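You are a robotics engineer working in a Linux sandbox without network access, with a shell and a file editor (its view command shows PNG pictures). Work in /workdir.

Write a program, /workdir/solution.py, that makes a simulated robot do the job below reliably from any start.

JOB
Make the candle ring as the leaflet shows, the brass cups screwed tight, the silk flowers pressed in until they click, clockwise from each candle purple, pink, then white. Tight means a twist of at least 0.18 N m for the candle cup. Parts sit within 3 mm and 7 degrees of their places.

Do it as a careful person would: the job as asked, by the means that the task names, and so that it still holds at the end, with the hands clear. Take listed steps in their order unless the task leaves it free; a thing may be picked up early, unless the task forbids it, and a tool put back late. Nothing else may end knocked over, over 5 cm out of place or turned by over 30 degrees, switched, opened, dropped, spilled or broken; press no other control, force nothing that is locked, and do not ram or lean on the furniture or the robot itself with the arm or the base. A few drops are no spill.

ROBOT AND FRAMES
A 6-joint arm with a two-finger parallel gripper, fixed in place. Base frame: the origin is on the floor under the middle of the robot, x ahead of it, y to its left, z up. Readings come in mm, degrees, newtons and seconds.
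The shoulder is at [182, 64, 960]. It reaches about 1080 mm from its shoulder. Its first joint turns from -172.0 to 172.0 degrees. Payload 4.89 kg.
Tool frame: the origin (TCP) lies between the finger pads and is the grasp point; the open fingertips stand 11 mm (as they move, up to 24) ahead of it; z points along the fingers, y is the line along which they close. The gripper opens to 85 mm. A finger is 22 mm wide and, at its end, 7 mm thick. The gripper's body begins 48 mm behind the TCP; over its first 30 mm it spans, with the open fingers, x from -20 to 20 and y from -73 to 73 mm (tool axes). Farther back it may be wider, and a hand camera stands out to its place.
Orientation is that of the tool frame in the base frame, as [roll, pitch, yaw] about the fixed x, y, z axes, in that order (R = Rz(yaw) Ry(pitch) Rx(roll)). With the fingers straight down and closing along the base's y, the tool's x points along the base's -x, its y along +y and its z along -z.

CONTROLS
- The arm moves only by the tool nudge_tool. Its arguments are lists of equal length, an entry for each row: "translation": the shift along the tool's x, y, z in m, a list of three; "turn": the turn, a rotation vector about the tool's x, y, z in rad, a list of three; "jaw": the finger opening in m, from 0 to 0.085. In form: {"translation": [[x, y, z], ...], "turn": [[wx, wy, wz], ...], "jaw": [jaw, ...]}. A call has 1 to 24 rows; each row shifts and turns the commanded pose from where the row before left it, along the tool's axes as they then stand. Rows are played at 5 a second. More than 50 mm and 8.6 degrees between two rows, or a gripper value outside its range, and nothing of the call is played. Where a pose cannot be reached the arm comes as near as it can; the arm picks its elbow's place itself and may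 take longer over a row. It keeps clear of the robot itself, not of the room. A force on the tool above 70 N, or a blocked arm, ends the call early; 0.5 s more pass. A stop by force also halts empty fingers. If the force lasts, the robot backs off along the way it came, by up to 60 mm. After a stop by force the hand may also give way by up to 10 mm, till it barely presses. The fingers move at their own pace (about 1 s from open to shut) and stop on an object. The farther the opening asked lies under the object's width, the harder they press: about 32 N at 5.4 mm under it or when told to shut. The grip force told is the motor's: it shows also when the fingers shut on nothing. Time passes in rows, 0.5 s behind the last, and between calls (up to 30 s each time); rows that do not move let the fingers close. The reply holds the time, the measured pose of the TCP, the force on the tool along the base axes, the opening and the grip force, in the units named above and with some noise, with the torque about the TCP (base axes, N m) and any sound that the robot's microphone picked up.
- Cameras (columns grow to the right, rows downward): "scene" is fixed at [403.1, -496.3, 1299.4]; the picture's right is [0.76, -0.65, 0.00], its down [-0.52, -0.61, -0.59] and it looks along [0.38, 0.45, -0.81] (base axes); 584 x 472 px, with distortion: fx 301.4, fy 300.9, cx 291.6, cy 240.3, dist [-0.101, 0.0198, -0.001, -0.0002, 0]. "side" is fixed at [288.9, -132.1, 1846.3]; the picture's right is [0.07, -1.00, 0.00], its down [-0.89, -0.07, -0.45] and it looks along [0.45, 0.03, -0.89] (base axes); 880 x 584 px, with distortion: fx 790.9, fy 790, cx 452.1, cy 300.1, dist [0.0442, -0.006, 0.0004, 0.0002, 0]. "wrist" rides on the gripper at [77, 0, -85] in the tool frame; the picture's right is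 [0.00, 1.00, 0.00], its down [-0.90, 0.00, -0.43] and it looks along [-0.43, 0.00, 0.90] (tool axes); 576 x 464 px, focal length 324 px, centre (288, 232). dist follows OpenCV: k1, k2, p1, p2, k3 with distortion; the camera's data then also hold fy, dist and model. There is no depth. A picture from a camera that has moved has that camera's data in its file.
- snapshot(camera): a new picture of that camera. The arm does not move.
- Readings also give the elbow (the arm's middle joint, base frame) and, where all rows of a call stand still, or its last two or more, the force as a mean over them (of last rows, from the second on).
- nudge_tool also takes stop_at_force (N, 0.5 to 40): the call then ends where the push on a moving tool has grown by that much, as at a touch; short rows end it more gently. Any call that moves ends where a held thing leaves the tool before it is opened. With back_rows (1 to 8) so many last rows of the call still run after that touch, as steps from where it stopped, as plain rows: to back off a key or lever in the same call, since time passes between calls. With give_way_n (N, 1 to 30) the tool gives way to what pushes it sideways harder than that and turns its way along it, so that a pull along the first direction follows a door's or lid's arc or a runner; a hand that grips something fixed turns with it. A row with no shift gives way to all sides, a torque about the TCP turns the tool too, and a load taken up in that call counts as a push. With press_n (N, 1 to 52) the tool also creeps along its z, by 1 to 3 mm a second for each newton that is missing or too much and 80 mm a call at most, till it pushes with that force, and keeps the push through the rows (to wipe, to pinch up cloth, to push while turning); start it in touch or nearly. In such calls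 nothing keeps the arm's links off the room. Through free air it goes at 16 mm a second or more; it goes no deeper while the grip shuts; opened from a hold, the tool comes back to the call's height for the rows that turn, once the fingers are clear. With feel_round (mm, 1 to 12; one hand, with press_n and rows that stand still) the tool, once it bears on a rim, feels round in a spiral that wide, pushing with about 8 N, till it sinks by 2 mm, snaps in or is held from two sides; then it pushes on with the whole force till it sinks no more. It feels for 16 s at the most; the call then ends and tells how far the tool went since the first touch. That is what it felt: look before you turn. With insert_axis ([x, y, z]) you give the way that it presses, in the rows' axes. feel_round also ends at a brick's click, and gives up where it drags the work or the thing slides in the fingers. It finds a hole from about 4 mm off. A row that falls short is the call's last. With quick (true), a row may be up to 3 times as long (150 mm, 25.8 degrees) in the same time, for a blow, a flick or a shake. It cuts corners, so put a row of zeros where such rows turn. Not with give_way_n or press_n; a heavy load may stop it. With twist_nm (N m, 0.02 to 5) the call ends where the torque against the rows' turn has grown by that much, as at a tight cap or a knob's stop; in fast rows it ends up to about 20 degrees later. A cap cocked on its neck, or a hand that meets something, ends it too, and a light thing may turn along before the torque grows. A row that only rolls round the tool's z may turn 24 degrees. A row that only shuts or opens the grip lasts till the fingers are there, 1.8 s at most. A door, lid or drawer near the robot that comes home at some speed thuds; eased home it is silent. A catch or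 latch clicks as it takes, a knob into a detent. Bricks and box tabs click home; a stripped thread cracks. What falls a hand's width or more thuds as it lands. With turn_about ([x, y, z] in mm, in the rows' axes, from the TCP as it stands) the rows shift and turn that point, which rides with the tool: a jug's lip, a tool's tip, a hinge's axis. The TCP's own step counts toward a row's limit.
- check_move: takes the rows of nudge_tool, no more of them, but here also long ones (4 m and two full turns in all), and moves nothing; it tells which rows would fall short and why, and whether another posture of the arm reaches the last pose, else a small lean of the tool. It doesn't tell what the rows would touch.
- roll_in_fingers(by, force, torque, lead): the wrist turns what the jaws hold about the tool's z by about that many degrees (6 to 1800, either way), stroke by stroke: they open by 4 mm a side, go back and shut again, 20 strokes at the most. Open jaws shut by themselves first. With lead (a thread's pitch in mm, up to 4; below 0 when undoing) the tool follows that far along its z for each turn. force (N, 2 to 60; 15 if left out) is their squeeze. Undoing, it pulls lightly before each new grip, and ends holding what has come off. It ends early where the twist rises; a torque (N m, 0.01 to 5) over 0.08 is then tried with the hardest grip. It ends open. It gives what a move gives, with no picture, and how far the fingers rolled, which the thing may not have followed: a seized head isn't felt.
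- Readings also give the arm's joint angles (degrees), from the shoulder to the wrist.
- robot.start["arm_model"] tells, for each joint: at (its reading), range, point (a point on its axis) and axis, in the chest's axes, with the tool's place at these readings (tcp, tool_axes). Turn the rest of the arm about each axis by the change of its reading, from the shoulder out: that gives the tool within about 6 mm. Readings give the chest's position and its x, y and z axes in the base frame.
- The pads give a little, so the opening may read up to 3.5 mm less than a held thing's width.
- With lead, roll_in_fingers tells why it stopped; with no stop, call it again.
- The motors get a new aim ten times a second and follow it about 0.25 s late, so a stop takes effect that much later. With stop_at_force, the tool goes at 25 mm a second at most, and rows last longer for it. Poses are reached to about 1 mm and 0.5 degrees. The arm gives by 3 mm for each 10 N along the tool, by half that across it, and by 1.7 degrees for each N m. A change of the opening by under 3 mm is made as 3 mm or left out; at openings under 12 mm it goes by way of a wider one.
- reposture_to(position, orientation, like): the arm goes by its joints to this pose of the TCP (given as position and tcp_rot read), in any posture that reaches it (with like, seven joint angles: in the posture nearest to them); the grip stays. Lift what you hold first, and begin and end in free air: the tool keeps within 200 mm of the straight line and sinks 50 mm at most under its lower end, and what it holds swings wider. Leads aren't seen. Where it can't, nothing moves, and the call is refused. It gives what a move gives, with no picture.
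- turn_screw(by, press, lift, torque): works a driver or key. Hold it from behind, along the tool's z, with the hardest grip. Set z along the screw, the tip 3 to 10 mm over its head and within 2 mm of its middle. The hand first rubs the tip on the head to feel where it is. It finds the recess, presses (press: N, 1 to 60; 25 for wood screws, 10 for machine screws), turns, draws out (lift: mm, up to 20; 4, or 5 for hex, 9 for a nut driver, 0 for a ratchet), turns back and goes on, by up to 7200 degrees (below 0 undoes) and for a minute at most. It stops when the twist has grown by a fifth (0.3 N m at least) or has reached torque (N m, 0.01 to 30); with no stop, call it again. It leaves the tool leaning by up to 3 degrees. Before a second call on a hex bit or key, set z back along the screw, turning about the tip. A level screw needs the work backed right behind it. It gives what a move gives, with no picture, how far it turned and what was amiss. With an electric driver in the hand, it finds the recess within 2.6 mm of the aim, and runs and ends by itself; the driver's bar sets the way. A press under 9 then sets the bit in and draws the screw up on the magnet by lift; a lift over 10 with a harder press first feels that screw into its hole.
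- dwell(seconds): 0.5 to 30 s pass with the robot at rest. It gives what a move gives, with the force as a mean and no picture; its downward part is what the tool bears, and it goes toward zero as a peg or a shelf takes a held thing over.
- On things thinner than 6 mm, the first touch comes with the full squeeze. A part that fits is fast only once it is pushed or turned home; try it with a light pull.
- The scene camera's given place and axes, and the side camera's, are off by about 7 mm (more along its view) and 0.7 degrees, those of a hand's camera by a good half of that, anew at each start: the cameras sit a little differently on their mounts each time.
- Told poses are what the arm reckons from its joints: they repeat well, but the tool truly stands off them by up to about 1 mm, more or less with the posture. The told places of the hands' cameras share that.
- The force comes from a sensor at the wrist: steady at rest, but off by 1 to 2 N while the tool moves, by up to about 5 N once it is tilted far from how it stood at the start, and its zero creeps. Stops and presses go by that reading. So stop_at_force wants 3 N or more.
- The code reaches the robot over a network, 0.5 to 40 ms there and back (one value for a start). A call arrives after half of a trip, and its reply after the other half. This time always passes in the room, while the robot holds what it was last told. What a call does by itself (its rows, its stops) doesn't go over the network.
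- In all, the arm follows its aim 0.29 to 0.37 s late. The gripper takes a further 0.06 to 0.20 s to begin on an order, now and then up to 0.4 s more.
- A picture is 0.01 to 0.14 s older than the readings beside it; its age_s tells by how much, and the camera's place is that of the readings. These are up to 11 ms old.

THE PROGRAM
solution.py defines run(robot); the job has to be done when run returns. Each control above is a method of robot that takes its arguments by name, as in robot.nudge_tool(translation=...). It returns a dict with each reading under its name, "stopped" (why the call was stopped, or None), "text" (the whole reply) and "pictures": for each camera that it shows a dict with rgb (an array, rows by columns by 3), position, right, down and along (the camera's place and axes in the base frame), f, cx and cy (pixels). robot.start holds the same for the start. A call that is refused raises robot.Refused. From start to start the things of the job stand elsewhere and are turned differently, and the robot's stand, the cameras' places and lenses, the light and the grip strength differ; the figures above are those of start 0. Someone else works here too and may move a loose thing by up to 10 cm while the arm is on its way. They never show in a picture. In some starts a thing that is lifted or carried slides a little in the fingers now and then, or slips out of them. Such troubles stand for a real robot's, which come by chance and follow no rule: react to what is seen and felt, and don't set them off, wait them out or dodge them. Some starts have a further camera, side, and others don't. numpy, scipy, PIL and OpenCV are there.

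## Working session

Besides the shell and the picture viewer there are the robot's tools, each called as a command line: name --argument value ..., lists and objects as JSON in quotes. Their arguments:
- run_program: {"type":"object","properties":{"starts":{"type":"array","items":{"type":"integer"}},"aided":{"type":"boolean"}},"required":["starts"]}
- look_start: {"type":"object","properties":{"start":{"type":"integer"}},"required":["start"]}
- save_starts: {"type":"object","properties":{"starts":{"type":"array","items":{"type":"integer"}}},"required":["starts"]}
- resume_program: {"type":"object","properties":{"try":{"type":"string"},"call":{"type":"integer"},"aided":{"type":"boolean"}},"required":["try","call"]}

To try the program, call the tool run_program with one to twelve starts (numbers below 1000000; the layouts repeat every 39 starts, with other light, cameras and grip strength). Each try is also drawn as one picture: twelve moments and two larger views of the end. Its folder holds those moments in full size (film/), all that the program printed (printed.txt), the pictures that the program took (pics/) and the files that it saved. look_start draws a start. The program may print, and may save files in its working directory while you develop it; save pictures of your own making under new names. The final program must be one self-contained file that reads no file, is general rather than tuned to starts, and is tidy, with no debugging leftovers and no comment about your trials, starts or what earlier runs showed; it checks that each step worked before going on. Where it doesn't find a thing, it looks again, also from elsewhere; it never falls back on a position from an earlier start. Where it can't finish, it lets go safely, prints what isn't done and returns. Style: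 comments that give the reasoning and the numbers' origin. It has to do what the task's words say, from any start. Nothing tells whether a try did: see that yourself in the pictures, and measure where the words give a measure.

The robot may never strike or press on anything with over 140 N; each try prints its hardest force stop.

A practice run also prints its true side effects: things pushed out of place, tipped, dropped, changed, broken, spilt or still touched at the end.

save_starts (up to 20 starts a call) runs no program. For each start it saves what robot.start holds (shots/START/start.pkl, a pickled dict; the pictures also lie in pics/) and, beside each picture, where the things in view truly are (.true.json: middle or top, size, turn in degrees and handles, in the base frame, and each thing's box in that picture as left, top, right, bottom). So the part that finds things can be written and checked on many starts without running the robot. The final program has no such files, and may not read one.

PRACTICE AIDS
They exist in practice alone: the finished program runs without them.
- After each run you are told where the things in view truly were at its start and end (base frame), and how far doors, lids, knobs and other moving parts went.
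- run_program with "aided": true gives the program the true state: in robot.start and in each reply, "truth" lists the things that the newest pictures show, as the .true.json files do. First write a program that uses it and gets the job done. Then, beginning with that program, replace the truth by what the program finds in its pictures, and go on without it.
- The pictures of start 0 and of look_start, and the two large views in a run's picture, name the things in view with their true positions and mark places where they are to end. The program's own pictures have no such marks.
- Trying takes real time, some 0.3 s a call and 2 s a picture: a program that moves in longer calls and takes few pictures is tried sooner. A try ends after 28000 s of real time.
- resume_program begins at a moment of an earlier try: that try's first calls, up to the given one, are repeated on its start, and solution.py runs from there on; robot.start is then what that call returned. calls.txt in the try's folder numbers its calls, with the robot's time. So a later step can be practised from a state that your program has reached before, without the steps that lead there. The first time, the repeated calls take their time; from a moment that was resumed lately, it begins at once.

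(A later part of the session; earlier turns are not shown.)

```bash
cd /workdir; cat src/a_core.py src/b_arm.py
```

```text
"""Builds the candle ring: collars, cups, pink, purple and white flowers, candles.

Everything is found with the wrist camera, which is first calibrated on the ring.
Lengths are in mm, angles in degrees, forces in N, all in the robot's base frame.
The parts' sizes were measured from pictures and with the gripper.
"""
from collections import namedtuple
from functools import cached_property
from itertools import combinations

import cv2
import numpy as np
from scipy.optimize import least_squares
from scipy.spatial.transform import Rotation

UP = np.array([0.0, 0.0, 1.0])
FINGERS_DOWN = np.diag([-1.0, 1.0, -1.0])

# The ring has twelve places, 30 degrees apart; every fourth one is a stud.
# Heights count from the bench top.
RING_RADIUS = 115.0
RING_HALF_WIDTH = 42.0
MOSS_TOP = 22.0
SOCKET_TOP = 38.0
STUD_TOP = 42.0
BOARD_TOP = 20.0
STAND_TOP = 32.0
PEG_LENGTH = 14.0


class Trouble(Exception):
    """A step did not work; the caller looks again and tries anew."""


# ---------------------------------------------------------------- geometry

def norm(v):
    return np.linalg.norm(v, axis=-1)


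def unit(v):
    v = np.asarray(v, float)
    return v / np.maximum(norm(v), 1e-9)[..., None]


def turn(axis, degrees):
    """Rotation matrix (or matrices) about an axis."""
    return Rotation.from_rotvec(unit(axis) * np.radians(degrees)[..., None]).as_matrix()


def heading(degrees):
    a = np.radians(degrees)
    return np.stack([np.cos(a), np.sin(a), np.zeros_like(a)], -1)


def bearing(v):
    v = np.asarray(v)
    return np.degrees(np.arctan2(v[..., 1], v[..., 0]))


def angle_between(a, b):
    return np.degrees(np.arccos(np.clip(np.sum(unit(a) * unit(b), -1), -1, 1)))


def wrap(degrees, period=360.0):
    return (degrees + period / 2) % period - period / 2


def tool_axes(yaw, lean=0.0):
    """Fingers closing level and leaning towards the heading `yaw`.

    A positive lean puts the camera on the low side, a negative one on the high side.
    """
    yaw, lean = np.broadcast_arrays(np.asarray(yaw, float), np.asarray(lean, float))
    return turn(UP, yaw) @ turn([0, 1, 0], -lean) @ FINGERS_DOWN


def square_to(axis):
    """Two unit vectors square to an axis and to each other."""
    first = unit(np.cross(axis, UP if abs(axis[2]) < 0.9 else [1.0, 0, 0]))
    return first, np.cross(axis, first)


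def tip_reach(opening):
    """How far the fingertips stand ahead of the TCP: 11 mm open, 24.3 shut (57 mm links)."""
    return 11.0 + 0.957 * (np.sqrt(57.15 ** 2 - (opening / 2 - 4.9) ** 2) - 43.04)


# -------------------------------------------------------------- kinematics

class Kinematics:
    """Closed-form model of the six-joint arm, elbow up, for many poses at once."""

    def __init__(self, start):
        model = start["arm_model"]
        point, axis = np.array(model["point"]), np.array(model["axis"])
        self.base = np.array(start["chest position"]) + [point[0, 0], point[0, 1], point[1, 2]]
        self.upper = norm(np.cross(point[3] - point[1], axis[1]))
        self.fore = norm(np.cross(point[4] - point[3], axis[1]))
        self.side = (point[6] - point[0]) @ axis[1]
        self.link = norm(np.cross(point[6] - point[5], axis[6]))
        self.hand = (np.array(model["tcp"]) - point[5]) @ axis[6]
        # Stay off the joints' ends, the stretched elbow and the wrist's singular poses.
        limits = np.array(model["range"])[[0, 1, 3, 4, 5, 6]] + [5.0, -5.0]
        limits[2, 0] = 10.0
        limits[3] = 15.0, 255.0
        limits[4] = 22.0, 158.0
        self.low, self.high = limits.T

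    def joints(self, p, axes):
        """Joint angles for tool poses, and whether the arm can take them."""
        z = axes[..., 2]
        wrist = p - self.hand * z - self.base
        swing = bearing(wrist) - np.degrees(
            np.arcsin(self.side / np.maximum(norm(wrist[..., :2]), self.side)))
        out, across = heading(swing), heading(swing + 90)
        link = unit(np.cross(z, across))
        end = wrist - self.link * link
        r, h = np.sum(end * out, -1), end[..., 2]
        cosine = (r * r + h * h - self.upper ** 2 - self.fore ** 2) / (2 * self.upper * self.fore)
        elbow = np.arccos(np.clip(cosine, -1, 1))
        shoulder = np.arctan2(r, h) - np.arctan2(self.fore * np.sin(elbow),
                                                 self.upper + self.fore * np.cos(elbow))
        pitch = shoulder + elbow + np.pi / 2 - np.arctan2(np.sum(link * out, -1), link[..., 2])
        roll = np.arctan2(np.sum(np.cross(link, -axes[..., 0]) * z, -1),
                          np.sum(link * -axes[..., 0], -1))
        q = np.stack([swing, np.degrees(shoulder), np.degrees(elbow), np.degrees(pitch),
                      angle_between(z, across), np.degrees(roll)], -1)
        return q, np.all((q >= self.low) & (q <= self.high), -1)

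    def chain(self, q):
        """TCP, tool axes and the links' corner points for joint angles."""
        out, across = heading(q[..., 0]), heading(q[..., 0] + 90)

        def in_plane(degrees):
            a = np.radians(degrees)[..., None]
            return np.sin(a) * out + np.cos(a) * UP

        elbow = self.base + self.upper * in_plane(q[..., 1])
        end = elbow + self.fore * in_plane(q[..., 1] + q[..., 2])
        link = in_plane(q[..., 1] + q[..., 2] - q[..., 3] + 90)
        corner = end + self.side * across
        wrist = corner + self.link * link
        bend, roll = np.radians(q[..., 4:5]), np.radians(q[..., 5:6])
        z = np.cos(bend) * across + np.sin(bend) * np.cross(across, link)
        x = -(np.cos(roll) * link + np.sin(roll) * np.cross(z, link))
        axes = np.stack([x, np.cross(z, x), z], -1)
        return wrist + self.hand * z, axes, (elbow, end, corner, wrist)

    def link_balls(self, q):
        """Centres and radii of balls that cover the forearm and the wrist housings."""
        elbow, end, corner, wrist = self.chain(q)[2]
        centres = [elbow + (end - elbow) * t for t in (0.3, 0.5, 0.65, 0.8, 0.9)]
        centres += [end + (corner - end) * t for t in (-0.2, 0.1, 0.4, 0.7, 1.0)]
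        centres += [corner + (wrist - corner) * t for t in (-0.25, 0.35, 0.7, 1.0)]
        return np.stack(centres, -2), np.full(len(centres), 50.0)


def hand_balls(opening):
    """Balls (x, y, z, radius in the tool frame) that cover gripper, camera and flange."""
    half, tip = opening / 2, tip_reach(opening)
    finger = [(8, half + 3.5, tip - 3, 3.6), (3, half + 3.5, tip - 3, 3.6),
              (7, half + 5, tip - 11, 5), (5, half + 7, tip - 21, 7.5),
              (4, half + 9, tip - 33, 10), (5, half + 12, tip - 47, 13),
              (3, half + 14, tip - 60, 17), (0, 42 + half / 4, -62, 21),
              (0, 42, -80, 22), (0, 18, -70, 22)]
    balls = [(sx * x, sy * y, z, r) for x, y, z, r in finger
             for sy in (1, -1) for sx in ((1, -1) if x else (1,))]
    balls += [(0, 0, z, 42) for z in (-112, -140, -170, -200, -235, -265)]
    balls += [(82, y, -98, 22) for y in (-6, 6)] + [(55, 0, -108, 20)]
    balls += [(-52, 0, z, 22) for z in (-92, -118)]
    return np.array(balls, float)


# ---------------------------------------------------------------- obstacles

class Obstacles:
    """What the arm has to keep clear of: the bench and simple shapes standing on it."""

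    def __init__(self, bench):
        self.bench = bench
        self.posts = []     # x, y, radius, top, radius of the circle it is swept round
        self.blocks = []    # centre, yaw, half sizes, top
        self.solids = []    # convex solids, as rows of outward normal and offset

    def gaps(self, centres, radii):
        """Distance of each ball from the nearest shape; the bench itself is left out."""
        gap = np.full(centres.shape[:-1], 500.0)
        x, y, z = np.moveaxis(centres, -1, 0)
        for px, py, radius, top, sweep in self.posts:
            out = np.abs(np.hypot(x - px, y - py) - sweep) - radius
            gap = np.minimum(gap, self._corner(out, z - top))
        for centre, yaw, half, top in self.blocks:
            local = np.abs((centres - centre) @ turn(UP, yaw))[..., :2] - half
            out = self._corner(local[..., 0], local[..., 1])
            gap = np.minimum(gap, self._corner(out, z - top))
        for faces in self.solids:
            gap = np.minimum(gap, np.max(centres @ faces[:, :3].T - faces[:, 3], -1))
        return gap - radii

    @staticmethod
    def _corner(a, b):
        return np.hypot(np.maximum(a, 0), np.maximum(b, 0)) + np.minimum(np.maximum(a, b), 0)

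    def room(self, kinematics, q, opening, load=None):
        """Least clearance of arm, hand and load for joint angles.

        The fingertips are placed to a millimetre and have to work close to things,
        so their clearance counts threefold, and over the bare bench tenfold.
        """
        p, axes, _ = kinematics.chain(q)
        balls = hand_balls(opening)
        weight = np.where(balls[:, 3] <= 10, 3.0, np.where(balls[:, 3] <= 17, 2.0, 1.0))
        if load is not None:
            balls, weight = np.vstack([balls, load]), np.r_[weight, np.ones(len(load))]
        centres = p[..., None, :] + balls[:, :3] @ np.swapaxes(axes, -1, -2)
        links, radii = kinematics.link_balls(q)
        centres, radii = np.concatenate([centres, links], -2), np.r_[balls[:, 3], radii]
        weight = np.r_[weight, np.ones(links.shape[-2])]
        over_bench = (centres[..., 2] - radii - self.bench) * np.where(weight == 3, 10.0, weight)
        column = norm(centres[..., :2] - kinematics.base[:2]) - radii - 110.0
        column[..., len(balls):len(balls) + 3] = 500.0
        return np.minimum(np.minimum(self.gaps(centres, radii) * weight, over_bench), column).min(-1)


# ------------------------------------------------------------------ motion

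class Arm:
    """Moves the tool, turning poses in the base frame into the robot's rows."""

    ROW_SHIFT, ROW_TURN, ROWS = 42.0, 7.5, 24    # just inside the limits of a call

    def __init__(self, robot):
        self.robot = robot
        self.kinematics = Kinematics(robot.start)
        self.jaw = 85.0
        self.load = None    # balls in the tool frame that cover the held part
        self.heard = ""
        self.tare = 0.0
        self.take(robot.start)

    def take(self, reply):
        self.reply = reply
        self.p = np.array(reply["position"], float)
        self.axes = Rotation.from_euler("xyz", reply["tcp_rot"], degrees=True).as_matrix()
        self.q = np.array(reply["joint angles"], float)[[0, 1, 3, 4, 5, 6]]
        self.width = reply["width"]
        self.force = np.array(reply.get("mean force", reply["ft_force"]), float)
        self.listen(reply)
        return reply

    def listen(self, reply):
        self.heard += "".join(line for line in reply["text"].splitlines() if "heard" in line)

    def zero(self):
        """Note the force reading in free air; it creeps, and depends on the tool's tilt."""
        self.tare = self.force[2]

    @property
    def push(self):
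        """How hard the tool presses down."""
        return self.force[2] - self.tare

    def play(self, points, frames, **options):
        """One call through the given poses, reckoned from the measured pose."""
        p, axes, shifts, turns = self.p, self.axes, [], []
        for point, frame in zip(points, frames):
            shifts.append((axes.T @ (point - p) / 1000).tolist())
            turns.append(Rotation.from_matrix(axes.T @ frame).as_rotvec().tolist())
            p, axes = point, frame
        return self.take(self.robot.nudge_tool(translation=shifts, turn=turns,
                                               jaw=[self.jaw / 1000] * len(shifts), **options))

    def stay(self, rows=1, **options):
        return self.play([self.p] * rows, [self.axes] * rows, **options)

    def grip(self, opening):
        self.jaw = float(np.clip(opening, 0, 85))
        self.stay(2)
        return self.width

    def shift(self, by, step=ROW_SHIFT, rest=0, **options):
        """A straight move by a vector. Being relative, it is safe to use under load."""
        rows = min(self.ROWS - rest, max(1, int(np.ceil(norm(by) / step))))
        points = [self.p + np.asarray(by) * min(k, rows) / rows for k in range(1, rows + rest + 1)]
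        return self.play(points, [self.axes] * len(points), **options)

    def line(self, p, axes=None, step=ROW_SHIFT, **options):
        """A short straight move to a pose, with a last row at rest to let the arm settle."""
        swing = Rotation.from_matrix(self.axes.T @ (self.axes if axes is None else axes)).as_rotvec()
        rows = max(norm(p - self.p) / step, np.degrees(norm(swing)) / self.ROW_TURN)
        rows = int(np.clip(np.ceil(rows), 1, self.ROWS - 1))
        part = np.minimum(np.arange(1, rows + 2) / rows, 1)[:, None]
        frames = self.axes @ Rotation.from_rotvec(part * swing).as_matrix()
        return self.play(self.p + part * (p - self.p), frames, **options)

    def settle(self, p, axes, within=0.45):
        """Trim the pose in free air; the joints stick by about half a millimetre."""
        for _ in range(4):
            askew = np.degrees(Rotation.from_matrix(self.axes.T @ axes).magnitude())
            if norm(self.p - p) < within and askew < 0.35:
                return
            self.line(p, axes)
        if norm(self.p - p) > 3:
            raise Trouble("the arm did not get to its pose")

    def touch(self, by, force=3.0, step=2.0):
        """Move slowly by a vector; true if the tool met something on the way."""
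        reply = self.shift(by, step, stop_at_force=force)
        if reply["stopped"] and "left the tool" in reply["stopped"]:
            raise Trouble("the part slipped out")
        return bool(reply["stopped"])

    def feel_for_hole(self, radius, force):
        """Let the robot feel round for a hole straight below, and press the part into it."""
        self.stay(2, press_n=force, feel_round=radius, insert_axis=(-UP @ self.axes).tolist())

    def unload(self):
        """Rise till the tool barely presses; the arm gives by some 0.25 mm a newton."""
        for _ in range(3):
            if self.push > 3:
                self.shift(0.2 * self.push * UP, rest=1)

    def _raised(self, q, height):
        """Joint angles for the same tool axes at a height, drawn in if that is out of reach."""
        p, axes, _ = self.kinematics.chain(q)
        inward = unit((self.kinematics.base - p) * [1, 1, 0])
        options = p + max(height - p[2], 0) * UP + np.arange(0, 200, 15)[:, None] * inward
        angles, ok = self.kinematics.joints(options, np.tile(axes, (len(options), 1, 1)))
        return angles[np.argmax(ok)] if ok.any() else q

    @staticmethod
    def _trace(corners):
        """Joint angles at most 1.5 degrees apart along a path with the given corners."""
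        legs = [np.linspace(a, b, 2 + int(np.abs(b - a).max() / 1.5))[1:]
                for a, b in zip(corners, corners[1:])]
        return np.vstack([corners[0]] + legs)

    def route(self, goal, obstacles):
        """The lowest path by the joints that keeps 30 mm of room, or as much as its ends have."""
        opening = max(self.jaw, self.width)
        ends = obstacles.room(self.kinematics, np.array([self.q, goal]), opening, self.load)
        ready = self.kinematics.joints(
            self.kinematics.base + 480 * heading((self.q[0] + goal[0]) / 2 + 16) + 80 * UP,
            FINGERS_DOWN)[0]
        ready[5] = (self.q[5] + goal[5]) / 2
        paths = [[self.q, goal]]
        for via in ([], [ready]):
            paths += [[self.q, self._raised(self.q, obstacles.bench + h), *via,
                       self._raised(goal, obstacles.bench + h), goal]
                      for h in (130, 170, 220, 280, 350)]
        best, best_spare = None, -np.inf
        for corners in paths:
            trace = self._trace(corners)
            gone = np.r_[0, np.cumsum(norm(np.diff(self.kinematics.chain(trace)[0], axis=0))
                                      + 2 * norm(np.diff(trace[:, 3:], axis=0)))]
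            wanted = np.minimum(30, np.minimum(ends[0] - 4 + gone / 6,
                                               ends[1] - 4 + (gone[-1] - gone) / 6))
            room = obstacles.room(self.kinematics, trace, opening, self.load)
            spare = (room - wanted).min()
            if spare >= 0:
                return trace
            if spare > best_spare and room.min() > min(3, ends.min() - 4):
                best, best_spare = trace, spare
        if best is None:
            raise Trouble("no free way for the arm")
        return best

    def travel(self, p, axes, obstacles):
        """Go to a pose round the obstacles, starting and ending gently."""
        goal, ok = self.kinematics.joints(np.asarray(p, float), axes)
        if not ok:
            raise Trouble("a pose is out of reach")
        trace = self.route(goal, obstacles)
        points, frames, _ = self.kinematics.chain(trace)
        swings = Rotation.from_matrix(np.swapaxes(frames[:-1], 1, 2) @ frames[1:]).magnitude()
        effort = np.maximum(norm(np.diff(points, axis=0)) / self.ROW_SHIFT,
                            np.degrees(swings) / self.ROW_TURN)
        effort = np.r_[0, np.cumsum(effort + 1e-6)]
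        rows = int(np.ceil(effort[-1])) + 1
        marks = np.minimum((np.arange(1, rows + 2) - 0.5) / (rows - 0.5 + 1e-6), 1) * effort[-1]
        path = np.stack([np.interp(marks, effort, joint) for joint in trace.T], -1)
        points, frames, _ = self.kinematics.chain(path)
        points[-1], frames[-1] = p, axes
        for part in np.array_split(np.arange(len(path)), int(np.ceil(len(path) / self.ROWS))):
            reply = self.play(points[part], frames[part])
            if reply["stopped"] or norm(self.p - points[part[-1]]) > 15:
                raise Trouble("a move was cut short: %s" % reply["stopped"])
```

```bash
cd /workdir; cat src/c_plan.py
```

```text
# ------------------------------------------------------------------- parts

# Every part is round about its axis, and made of convex pieces: each a material
# and a list of (height over the foot, radius).
STEM = [("green", [(0, 1.5), (1.5, 3), (14, 3)]), ("green", [(14, 6.2), (17, 6.2)])]
PIECES = {
    "collar": [("green", [(2, 33), (5, 33)]), ("green", [(0, 11), (12, 11)])],
    "cup": [("brass", [(0, 9.5), (12, 9.5)]), ("brass", [(12, 14), (36, 14)])],
    "candle": [("wax", [(0, 10.5), (114, 10.5), (127, 2.5)])],
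    "pink": STEM + [("green", [(17, 3), (28, 5)]),
                    ("pink", [(28, 8), (33, 20), (42, 25), (52, 21), (62, 12)])],
    "purple": STEM + [("green", [(17, 3), (22, 5)]),
                      ("purple", [(22, 8), (27, 23), (36, 17), (42, 5)])],
    "white": STEM + [("green", [(17, 6), (36, 7)]),
                     ("white", [(36, 8), (42, 25), (48, 24.5), (58, 17), (70.7, 4)])],
}
FLOWERS = ("pink", "purple", "white")
# Height of a flower head's widest ring, where the fingers take it.
HEAD = {"pink": 42.0, "purple": 28.0, "white": 43.0}
# Where a part's foot first meets its place, and where it ends, over the bench.
MOUTH = {"collar": STUD_TOP, "cup": STUD_TOP, "candle": 70.0, **dict.fromkeys(FLOWERS, SOCKET_TOP)}
SEAT = {"collar": MOSS_TOP, "cup": 34.0, "candle": 48.0,
        **dict.fromkeys(FLOWERS, SOCKET_TOP - PEG_LENGTH)}
# How far a part reaches down into its wooden holder.
SUNK = {"candle": STAND_TOP - 8.0, **dict.fromkeys(FLOWERS, PEG_LENGTH)}
# The tilts, other than upright, at which a part can come to rest.
REST_TILTS = {"collar": (), "cup": (90, 180), "candle": (90,), "pink": (60, 110),
              "purple": (50, 150), "white": (60, 140)}
# The heights and the radius of the patches of colour that give a loose part away.
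PATCHES = {"collar": [((5,), 30)], "cup": [((15,), 15)], "candle": [((55, 80, 105), 12), ((10,), 12)],
           "pink": [((45,), 24)], "purple": [((32,), 22)], "white": [((55,), 22), ((25,), 22)]}


class Part:
    """A part's kind and pose: the middle of its foot, and the axis from there to its top."""

    def __init__(self, kind, foot, axis=UP):
        self.kind, self.foot, self.axis = kind, np.array(foot, float), unit(axis)
        self.outline = np.array([point for _, piece in PIECES[kind] for point in piece], float)
        self.length = self.outline[:, 0].max()

    def at(self, height):
        return self.foot + np.multiply.outer(height, self.axis)

    @property
    def middle(self):
        return self.at(HEAD.get(self.kind, self.length / 2))

    @property
    def tilt(self):
        return angle_between(self.axis, UP)

    def lowest(self):
        height, radius = self.outline.T
        return np.min(self.at(height)[:, 2] - radius * np.sin(np.radians(self.tilt)))

    def resting(self, spot, axis):
        """This part with the given axis, its middle over `spot`, just touching that level."""
        part = Part(self.kind, [0, 0, 0], axis)
        part.foot = np.asarray(spot) - np.r_[part.middle[:2], part.lowest()]
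        return part

    def posts(self):
        """Upright cylinders that cover the part."""
        lean = np.sin(np.radians(self.tilt))
        height, radius = self.outline.T
        if lean < 0.2:
            widest = radius.argmax()
            rim = self.at(height[radius > 0.85 * radius[widest]])[:, 2].max() + 2
            core = min(radius[widest], 11 if self.kind in ("collar", "candle") else 18)
            return [(*self.middle[:2], radius[widest], rim, 0),
                    (*self.middle[:2], core, self.at(height)[:, 2].max(), 0)]
        return [(*ball[:2], ball[3], ball[2] + ball[3], 0) for ball in self.balls()]

    def balls(self):
        """Balls along the axis that cover the part."""
        height, radius = self.outline.T
        steps = np.linspace(4, self.length - 8, max(2, int(self.length / 14)))
        sizes = [np.interp(np.linspace(s - 5, s + 5, 5), height, radius).max() for s in steps]
        return np.c_[self.at(steps), np.maximum(sizes, 5)]

    def moved(self, shift, swing=(0.0, 0.0)):
        """This part shifted, and turned about its middle by two angles square to its axis."""
        axis = unit(self.axis + np.radians(swing) @ np.array(square_to(self.axis)))
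        height = (self.middle - self.foot) @ self.axis
        return Part(self.kind, self.middle + shift - height * axis, axis)

    def seen_from(self, p, axes):
        """This part in the frame of a tool pose."""
        return Part(self.kind, (self.foot - p) @ axes, self.axis @ axes)

    def carried_to(self, p, axes):
        """Where this part, given in the tool frame, is at a tool pose."""
        return Part(self.kind, p + axes @ self.foot, axes @ self.axis)


def tilted(tilt, yaw):
    return np.sin(np.radians(tilt)) * heading(yaw) + np.cos(np.radians(tilt)) * UP


class Grasp:
    """A way to hold a part: the fingers close square to its axis, at a height over its foot.

    `slant` is the angle from the fingers' direction to the part's foot, positive towards
    the camera. The fingertips reach `depth` past the axis, which lies `aside` of their
    middle. An `endwise` grasp closes along the axis. `part` is the part in the tool frame.
    """

    def __init__(self, kind, height, width, slant, depth, gap, aside=0.0, endwise=False):
        self.width, self.opening = width, width + gap
        axis = heading(slant) if endwise else -tilted(slant, 0.0)
        self.part = Part(kind, [aside, 0, tip_reach(width) - depth] - height * axis, axis)


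def both_ways(slants):
    return [sign * slant for slant in slants for sign in ((1, -1) if slant % 180 else (1,))]


def final_grasps(kind):
    """Grasps that bring a part to its place, the best first."""
    if kind in FLOWERS:
        # At a slant, so that the camera sees the peg under the head.
        return [Grasp(kind, HEAD[kind], 52.5, slant, 11, 15) for slant in (30, 36, 42, 48, 54, 24)]
    if kind == "candle":
        return [Grasp(kind, 98, 21, slant, 8, 18) for slant in both_ways((0, 15, 30, 42, 54))]
    if kind == "cup":
        # Straight, since the wrist has to screw it on.
        return [Grasp(kind, 26, 28, 0, 10, 14)]
    # The hub stands 4 mm over the leaves; leaning fingers take it with their lowest corners.
    return [Grasp(kind, 8.6 + 0.04 * abs(slant), 22, slant, 0, 12, aside=8.5 * np.sign(slant))
            for slant in both_ways((0, 7, 14, 21, 28))]


def side_grasps(kind):
    """Grasps for moving or turning a part on the bench."""
    if kind == "cup":
        return ([Grasp(kind, 24, 28, slant, 5, 12) for slant in both_ways(range(0, 181, 6))]
                + [Grasp(kind, 18, 36, slant, 5, 14, endwise=True) for slant in (90, -90)])
    if kind == "collar":
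        return final_grasps(kind)
    if kind == "candle":
        return [Grasp(kind, 70, 21, slant, 5, 14) for slant in both_ways(range(30, 131, 10))]
    grasps = [Grasp(kind, HEAD[kind], 52.5, slant, 8, 15) for slant in both_ways(range(0, 181, 10))]
    if kind == "white":
        # Its long calyx is easier to get at than a head that rests on the bench.
        grasps += [Grasp(kind, 17, 12.5, slant, 5, 18) for slant in both_ways(range(90, 151, 6))]
    return grasps


def rest_axes(kind):
    """The ways in which a part can be set down on the bench so that it stays."""
    if kind == "collar":
        return [UP]
    # A flower lies on its peg and the rim of its head.
    tilt = 90 - np.degrees(np.arctan2(23, HEAD[kind])) if kind in FLOWERS else 90.0
    return [UP] * (kind == "cup") + [tilted(tilt, yaw) for yaw in range(0, 360, 30)]


# ---------------------------------------------------------------- planning

Stance = namedtuple("Stance", "room p axes")    # a tool pose and its clearance


class Planner:
    """Chooses grasps, places and viewpoints by reach and clearance."""

    SPINS = np.arange(0, 360, 7.5)
    BACK = 45.0      # the hand comes in from this far back along its fingers
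    LIFT = 35.0      # and takes a part straight up by this much
    ENOUGH = 14.0    # more clearance than this earns little
    LEAST = 1.0

    def __init__(self, arm):
        self.arm, self.kinematics = arm, arm.kinematics

    def rate(self, p, axes, opening, obstacles):
        """Least clearance at poses, on the way in to them and on the way up; -inf out of reach."""
        rating = np.full(len(p), -np.inf)
        z = axes[..., 2]
        stops = np.stack([p, p - z * self.BACK / 2, p - z * self.BACK, p + self.LIFT * UP], 1)
        q, ok = self.kinematics.joints(stops, np.repeat(axes[:, None], 4, 1))
        ok = ok.all(1) & (np.ptp(q[..., 5], axis=1) < 90) & (z[:, 2] < -0.4)
        if ok.any():
            rating[ok] = obstacles.room(self.kinematics, q[ok], opening).min(1)
        return rating

    def stance(self, held, part, opening, obstacles, like=None):
        """The best tool pose that has a held part (tool frame) at a part's pose.

        Only the turn about the part's axis is free; with `like` it is the one nearest
        to those tool axes.
        """
        own, target = (np.column_stack([*square_to(x.axis), x.axis]) for x in (held, part))
        axes = turn(part.axis, self.SPINS) @ target @ own.T
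        if like is not None:
            alike = np.einsum("nij,ij->n", axes, like).argmax()
            axes = turn(part.axis, np.arange(-4, 4.1, 0.25)) @ axes[alike]
            axes = axes[[np.einsum("nij,ij->n", axes, like).argmax()]]
        p = part.foot - axes @ held.foot
        room = self.rate(p, axes, opening, obstacles)
        # Among roomy poses prefer level fingers, an upright hand and little wrist travel.
        roll = self.kinematics.joints(p, axes)[0][:, 5]
        merit = (np.minimum(room, self.ENOUGH) + 0.1 * np.minimum(room, 40)
                 - 8 * np.abs(axes[:, 2, 1]) - 2 * axes[:, 2, 2]
                 - 0.004 * np.abs(roll - self.arm.q[5]))
        k = np.argmax(merit)
        return Stance(room[k], p[k], axes[k])

    def direct(self, part, target, obstacles):
        """(clearance, grasp) of the best grasp that takes a part and brings it to its place."""
        best = (-np.inf, None)
        for grasp in final_grasps(part.kind):
            room = self.stance(grasp.part, part, grasp.opening, obstacles).room
            if room > best[0]:
                room = min(room, self.stance(grasp.part, target, grasp.opening, obstacles).room)
            # A grasp farther down the list has to be clearly roomier.
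            if room > best[0] + 2 or room >= self.LEAST > best[0]:
                best = (room, grasp)
            if best[0] >= self.ENOUGH / 2:
                break
        return best

    def regrasp(self, part, target, stations, obstacles):
        """(grasp, resting pose) that leaves a part better placed for the next grasp."""
        rated = [(self.stance(grasp.part, part, grasp.opening, obstacles).room, grasp)
                 for grasp in side_grasps(part.kind)]
        rated = sorted((pair for pair in rated if pair[0] >= self.LEAST), key=lambda pair: -pair[0])
        rests = [part.resting(spot, axis) for spot in stations for axis in rest_axes(part.kind)]
        best, best_merit = None, -np.inf
        for rest in rests:
            onward = self.direct(rest, target, obstacles)[0]
            # A pose that still needs another regrasp is a last resort.
            worth = min(onward, self.ENOUGH) if onward >= self.LEAST else -30.0
            for take, grasp in rated:
                if worth + 2 * min(take, self.ENOUGH) <= best_merit:
                    break
                put = self.stance(grasp.part, rest, grasp.opening, obstacles)
                merit = worth + 2 * min(take, put.room, self.ENOUGH) - 20 * abs(put.axes[2, 1])
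                if put.room >= self.LEAST and merit > best_merit:
                    best, best_merit = (grasp, rest), merit
            if best_merit > 2.8 * self.ENOUGH:
                break
        if best is None:
            raise Trouble("no room to take the %s" % part.kind)
        return best

    def viewpoint(self, target, eye, line, distance, obstacles, slope, yaws=None, unlike=()):
        """A tool pose whose camera, at `eye`, has a target along `line` (both in the tool frame).

        It looks down at about `slope` from the vertical, past the obstacles, and from
        another side than the directions in `unlike`.
        """
        yaws = np.arange(0, 360, 15) if yaws is None else yaws
        yaw, lean, far = (grid.ravel() for grid in np.meshgrid(
            yaws, np.arange(-55, 46, 5), distance * np.array([1, 1.25, 1.6])))
        axes = tool_axes(yaw, lean)
        sight = axes @ line
        p = target - axes @ eye - far[:, None] * sight
        q, ok = self.kinematics.joints(p, axes)
        ok &= np.abs(angle_between(sight, -UP) - slope) < 26
        if not ok.any():
            raise Trouble("no viewpoint within reach")
        p, axes, sight, q, far = p[ok], axes[ok], sight[ok], q[ok], far[ok]
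        room = obstacles.room(self.kinematics, q, self.arm.jaw, self.arm.load)
        beam = target - np.arange(25, 150, 12)[:, None] * sight[:, None]
        merit = (5 * np.minimum(room, 25) + 1.5 * np.minimum(obstacles.gaps(beam, 0).min(1), 25)
                 - np.abs(angle_between(sight, -UP) - slope) - 50 * far / distance
                 - 0.06 * np.abs(q - self.arm.q).max(1))
        for other in unlike:
            merit += 1.5 * np.minimum(angle_between(sight, other), 50)
        k = np.argmax(merit)
        if room[k] < 10:
            raise Trouble("no free viewpoint")
        return p[k], axes[k]
```

```bash
cd /workdir; cat src/d_see.py
```

```text
# ---------------------------------------------------------------- pictures

def ramp(value, zero, one):
    return np.clip((value - zero) / (one - zero), 0, 1)


def blur(image, sigma):
    return cv2.GaussianBlur(image, (0, 0), sigma)


def disc(radius):
    return cv2.getStructuringElement(cv2.MORPH_ELLIPSE, (2 * radius + 1, 2 * radius + 1))


def fill_hull(canvas, points, value):
    """Fill the convex hull of picture points, to an eighth of a pixel."""
    fixed = np.clip(points * 8, -3e4, 3e4).round().astype(np.int32)
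    cv2.fillConvexPoly(canvas, cv2.convexHull(fixed), value, cv2.LINE_8, 3)


class Camera:
    """The wrist camera's lens, its mount in the tool frame, and its white balance."""

    def __init__(self, picture, p, axes):
        self.focal = np.array([picture["f"], picture.get("fy") or picture["f"]])
        self.centre = np.array([picture["cx"], picture["cy"]], float)
        self.place = axes.T @ (np.array(picture["position"]) - p)
        told = np.column_stack([picture["right"], picture["down"], picture["along"]])
        self.frame = Rotation.from_matrix(axes.T @ told).as_matrix()
        self.grey = np.ones(3)

    @property
    def sight(self):
        """The line, in the tool frame, through the middle of what the fingers leave free."""
        return self.frame @ unit([0, -0.13, 1])


class View:
    """A wrist picture with the tool's pose, and how likely each pixel shows each material."""

    def __init__(self, camera, rgb, p, axes, opening):
        self.camera, self.rgb, self.p, self.axes, self.opening = camera, rgb, p, axes, opening
        self.shape = rgb.shape[:2]

    @property
    def eye(self):
        return self.p + self.axes @ self.camera.place

    def project(self, points):
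        local = (points - self.eye) @ (self.axes @ self.camera.frame)
        return self.camera.centre + self.camera.focal * local[..., :2] / np.maximum(local[..., 2:], 5)

    def ray(self, pixels):
        flat = (np.asarray(pixels, float) - self.camera.centre) / self.camera.focal
        local = np.concatenate([flat, np.ones_like(flat[..., :1])], -1)
        return unit(local @ (self.axes @ self.camera.frame).T)

    def on_level(self, pixels, z):
        ray = self.ray(pixels)
        return self.eye + ray * (z - self.eye[2]) / np.minimum(ray[..., 2:], -0.05)

    def sample(self, image, points):
        """An image's values at a grid of points in space; zero outside the picture."""
        pixels = self.project(points).astype(np.float32)
        return cv2.remap(image, pixels[..., 0], pixels[..., 1], cv2.INTER_LINEAR)

    def shows(self, spot, radius):
        return self.sample(self.clear, level_grid(spot, radius, radius)).min() > 0.9

    @cached_property
    def clear(self):
        """One where the gripper does not hide the scene."""
        half, tip = self.opening / 2, tip_reach(self.opening)
        finger = [(11.8, half - 0.5, half + 8, tip + 1), (12, half - 0.5, half + 14, tip - 20),
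                  (14, half - 0.5, half + 20, tip - 38)]
        links = [(15, half - 0.5, half + 20, tip - 32), (20, half - 1, half + 27, tip - 50),
                 (20, half - 6, 66, -58)]
        clear = np.ones(self.shape, np.float32)
        for side in (1, -1):
            for body in (finger, links):
                corners = [(sx * x, side * y, z) for x, *ys, z in body for y in ys for sx in (1, -1)]
                fill_hull(clear, self.project(self.p + np.array(corners) @ self.axes.T), 0.0)
        return clear

    @cached_property
    def maps(self):
        """Likelihoods from two log colour ratios, which exposure and shade hardly change.

        With the bench as grey, (red, yellow) measure about: leaves (-0.22, 0.3 to 0.7),
        brass (0.25, 1.0), wood (0.19, 0.39), wax (0.04, 0.12), pink (0.35, 0.17), purple
        (0.55, -0.12). White petals have the bench's colour and are told by their texture.
        """
        r, g, b = np.moveaxis(np.log(blur(self.rgb / self.camera.grey, 0.8) + 6), -1, 0)
        red, yellow = r - g, (r + g) / 2 - b
        hue = np.degrees(np.arctan2(yellow, red))
        strength = np.hypot(red, yellow)
        # Petals show both ridges and creases, which a shadow or an edge does not.
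        light = (r + g) / 2
        ridges, creases = (blur(cv2.morphologyEx(light, kind, disc(4)), 2.5)
                           for kind in (cv2.MORPH_TOPHAT, cv2.MORPH_BLACKHAT))
        rough = np.minimum(ridges, creases)
        plain = ramp(strength, 0.22, 0.15) * ramp(np.abs(red), 0.11, 0.07)
        maps = {
            "green": ramp(red, -0.05, -0.13),
            "brass": ramp(yellow, 0.48, 0.64) * ramp(red, 0.0, 0.08) * ramp(hue, 58, 66),
            "wood": ramp(strength, 0.24, 0.34) * ramp(strength, 0.66, 0.54)
                    * ramp(np.abs(hue - 64), 14, 8),
            "wax": ramp(yellow, 0.05, 0.09) * ramp(yellow, 0.3, 0.2)
                   * ramp(np.abs(hue - 72), 30, 18),
            "pink": ramp(red, 0.11, 0.19) * ramp(np.abs(hue - 26), 26, 18),
            "purple": ramp(red, 0.12, 0.24) * ramp(hue, 8, 0),
            "white": cv2.morphologyEx(ramp(rough, 0.022, 0.044) * plain, cv2.MORPH_OPEN, disc(2)),
        }
        return {name: (image * self.clear).astype(np.float32) for name, image in maps.items()}


def level_grid(centre, half, step):
    """A level square grid of points about a centre; rows run along x, columns along y."""
    half = np.broadcast_to(half, 2)
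    x, y = (np.arange(-h, h + step / 2, step) for h in half)
    return centre + np.stack(np.broadcast_arrays(x[:, None], y[None, :], 0.0), -1)


def hollowness(view, grid, radius):
    """How much darker than its surround a round spot is, at each point of a level grid."""
    cells = radius / norm(grid[0, 1] - grid[0, 0])
    light = view.sample(view.rgb[..., 1].astype(np.float32), grid)
    around = blur(light, cells)
    in_sight = blur(view.sample(view.clear, grid), cells) > 0.97
    return (around - blur(light, cells / 2)) / (around + 3) * in_sight


def dark_dot(view, guess, within, radius=3.3):
    """The middle of a dark round hole in a level face near a guess, or None."""
    grid = level_grid(guess, within + 3 * radius, 0.25)
    depth = hollowness(view, grid, radius)
    peak = np.unravel_index(np.argmax(depth * (norm(grid - guess) < within)), depth.shape)
    round_it = depth[peak[0] - 2:peak[0] + 3, peak[1] - 2:peak[1] + 3]
    if depth[peak] < 0.1 or round_it.max() > depth[peak] or round_it.min() <= 0:
        return None
    return grid[peak]


def triangulate(eyes, rays):
    """The point nearest to some lines of sight."""
    across = np.eye(3) - rays[:, :, None] * rays[:, None, :]
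    return np.linalg.solve(across.sum(0), np.einsum("nij,nj->i", across, eyes))


# -------------------------------------------------------------------- ring

def spot_ring(view):
    """The ring's middle on the bench, roughly, from its outline's size; None if not seen whole."""
    green = cv2.morphologyEx((view.maps["green"] > 0.5).astype(np.uint8), cv2.MORPH_OPEN, disc(4))
    outlines, family = cv2.findContours(green, cv2.RETR_CCOMP, cv2.CHAIN_APPROX_NONE)
    holes = [k for k in range(len(outlines)) if family[0, k, 3] >= 0]
    if not holes:
        return None
    hole = max(holes, key=lambda k: cv2.contourArea(outlines[k]))
    # Lay both edges on a level 1 m under the camera; the known size then gives the true one.
    inner, outer = (view.on_level(outlines[k][:, 0], view.eye[2] - 1000)
                    for k in (hole, family[0, hole, 3]))
    middle = inner.mean(0)
    inner, outer = (np.median(norm(edge - middle)) for edge in (inner, outer))
    if not 0.28 < inner / outer < 0.5 or outer < 170:
        return None
    return view.eye + (middle - view.eye) * (RING_RADIUS + RING_HALF_WIDTH) / outer - 12 * UP


class Ring:
    """The ring's pose, and what has been fitted to its twelve places, counted clockwise."""

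    DOT = SOCKET_TOP - 0.5    # the height at which a socket's hole looks darkest

    def __init__(self, centre):
        self.centre, self.yaw = np.array(centre, float), 0.0
        self.fitted = {place: [] for place in range(12)}

    def place(self, number, height=0.0):
        return self.centre + RING_RADIUS * heading(self.yaw - 30.0 * number) + height * UP

    def open_sockets(self):
        return [k for k in range(12) if k % 4 and not self.fitted[k]]

    def seated(self, kind, number):
        return Part(kind, self.place(number, SEAT[kind]))

    def parts(self):
        return [self.seated(kind, k) for k, kinds in self.fitted.items() for kind in kinds]

    def shows(self, kind, spot):
        """Whether the ring itself, or a part fitted to it, has a kind's colour at a spot."""
        if kind == "collar":
            return abs(norm((spot - self.centre)[:2]) - RING_RADIUS) < RING_HALF_WIDTH
        own = [k for k, kinds in self.fitted.items() if kind in kinds]
        reach = 45.0 if kind == "candle" else 24.0
        return any(norm((spot - self.place(k))[:2]) < reach for k in own)

    def find(self, view):
        """Coarse pose from one picture: the green band gives the middle, brass the studs."""
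        grid = level_grid(self.centre + 12 * UP, 330, 2.0)
        seen = view.sample(view.clear, grid)
        green = view.sample(view.maps["green"], grid) - 0.5 * seen
        out = norm(level_grid(np.zeros(3), 180, 2.0)) - RING_RADIUS
        band = np.where(np.abs(out) < RING_HALF_WIDTH, 1.0, -1.0 * (out < RING_HALF_WIDTH + 14))
        match = cv2.filter2D(green, -1, band.astype(np.float32), borderType=cv2.BORDER_CONSTANT)
        peak = np.unravel_index(match.argmax(), match.shape)
        if match[peak] < 0.15 * np.abs(band).sum():
            raise Trouble("the ring is not in sight")
        self.centre[:2] = grid[peak][:2]

        # Then try all turns and shifts of up to 16 mm for brass on the studs and open holes.
        def evidence(place):
            if place % 4:
                dots = hollowness(view, level_grid(self.centre + self.DOT * UP, 140, 1.0), 3.3)
                return blur(cv2.dilate(np.clip(dots, 0, 0.25), disc(1)), 1.0) * 4
            height, size = (54.0, 9.0) if "cup" in self.fitted[place] else (37.0, 3.0)
            grid = level_grid(self.centre + height * UP, 140, 1.0)
            return 2 * blur(view.sample(view.maps["brass"], grid), size)

        sockets = evidence(1)
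        marks = {k: sockets if k % 4 else evidence(k) for k in [0, 4, 8] + self.open_sockets()}
        yaws = self.yaw + np.arange(-60, 60, 0.5)
        votes = np.zeros((len(yaws), 33, 33))
        for place, image in marks.items():
            corners = (RING_RADIUS * heading(yaws - 30 * place)[:, :2] + 124).round().astype(int)
            votes += [image[i:i + 33, j:j + 33] for i, j in corners]
        best = np.unravel_index(votes.argmax(), votes.shape)
        if votes[best] < 1.5:
            raise Trouble("the ring's studs are not in sight")
        self.yaw = yaws[best[0]]
        self.centre[:2] += np.array(best[1:]) - 16.0

    def follow(self, view):
        """Find the ring anew, in case it has been moved."""
        before = self.centre.copy(), self.yaw
        try:
            self.find(view)
            if self.track(view, 0) is None:
                raise Trouble("the ring's places are not in sight")
        except Trouble:
            self.centre, self.yaw = before
            raise

    def dots(self, view, within):
        found = {k: dark_dot(view, self.place(k, self.DOT), within) for k in self.open_sockets()}
        return {k: dot for k, dot in found.items() if dot is not None}

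    def shift_onto(self, marks):
        """Move the pose onto measured places; returns those that agree with it."""
        before = np.r_[self.centre[:2], self.yaw]

        def misses(pose):
            self.centre[:2], self.yaw = pose[:2], pose[2]
            off = [(self.place(k) - mark)[:2] for k, mark in marks.items()]
            return np.r_[np.ravel(off), 0.3 * (pose[2] - before[2])]

        off = misses(least_squares(misses, before, loss="soft_l1", f_scale=0.4).x)
        return [k for k, miss in zip(marks, off[:-1].reshape(-1, 2)) if norm(miss) < 1.5]

    def track(self, view, wanted):
        """Trim the pose by the open holes and the cups in a picture; a place's spot, or None."""
        marks = self.dots(view, 5.0)
        expected = [k for k in self.open_sockets() if view.shows(self.place(k, self.DOT), 8)]
        cups = [k for k, kinds in self.fitted.items() if "cup" in kinds]
        if len(expected) < 4:
            model = Silhouette("cup", [view])
            for k in cups:
                cup = self.seated("cup", k)
                if view.shows(cup.middle, 14):
                    expected.append(k)
                    cup = model.climb(lambda x: cup.moved([*x, 0]), (0, 0), (2, 2))[1]
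                    if model.match(cup)[0] > 0.3:
                        marks[k] = cup.foot
        before = self.centre.copy(), self.yaw
        good = self.shift_onto(marks) if marks else []
        if len(good) < max(1, 0.45 * len(expected)):
            self.centre, self.yaw = before
            return None
        return np.r_[marks[wanted][:2], self.centre[2]] if wanted in good else self.place(wanted)


def calibrate(camera, ring, views):
    """Fit the camera's mount and the ring's pose to the socket holes seen from all sides."""
    sightings = []
    for view in views:
        ring.find(view)
        sightings += [(view, k, view.project(dot)) for k, dot in ring.dots(view, 5.5).items()]
    if len(sightings) < 5 * len(views):
        raise Trouble("too few of the ring's sockets were seen")
    place, frame = camera.place, camera.frame

    def misses(x):
        camera.place = place + x[:3]
        camera.frame = frame @ Rotation.from_rotvec(x[3:6], degrees=True).as_matrix()
        ring.centre[:2], ring.yaw = x[6:8], x[8]
        off = [view.project(ring.place(k, ring.DOT)) - pixel for view, k, pixel in sightings]
        # Holes are read to 0.3 px; the mount is told to some 4 mm and 0.4 degrees.
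        return np.r_[np.ravel(off) / 0.3, x[:3] / 4, x[3:6] / 0.4]

    fit = least_squares(misses, np.r_[np.zeros(6), ring.centre[:2], ring.yaw], loss="soft_l1")
    if np.median(np.abs(misses(fit.x))) > 3:
        raise Trouble("the camera's pictures of the ring do not agree")
    return fit
```

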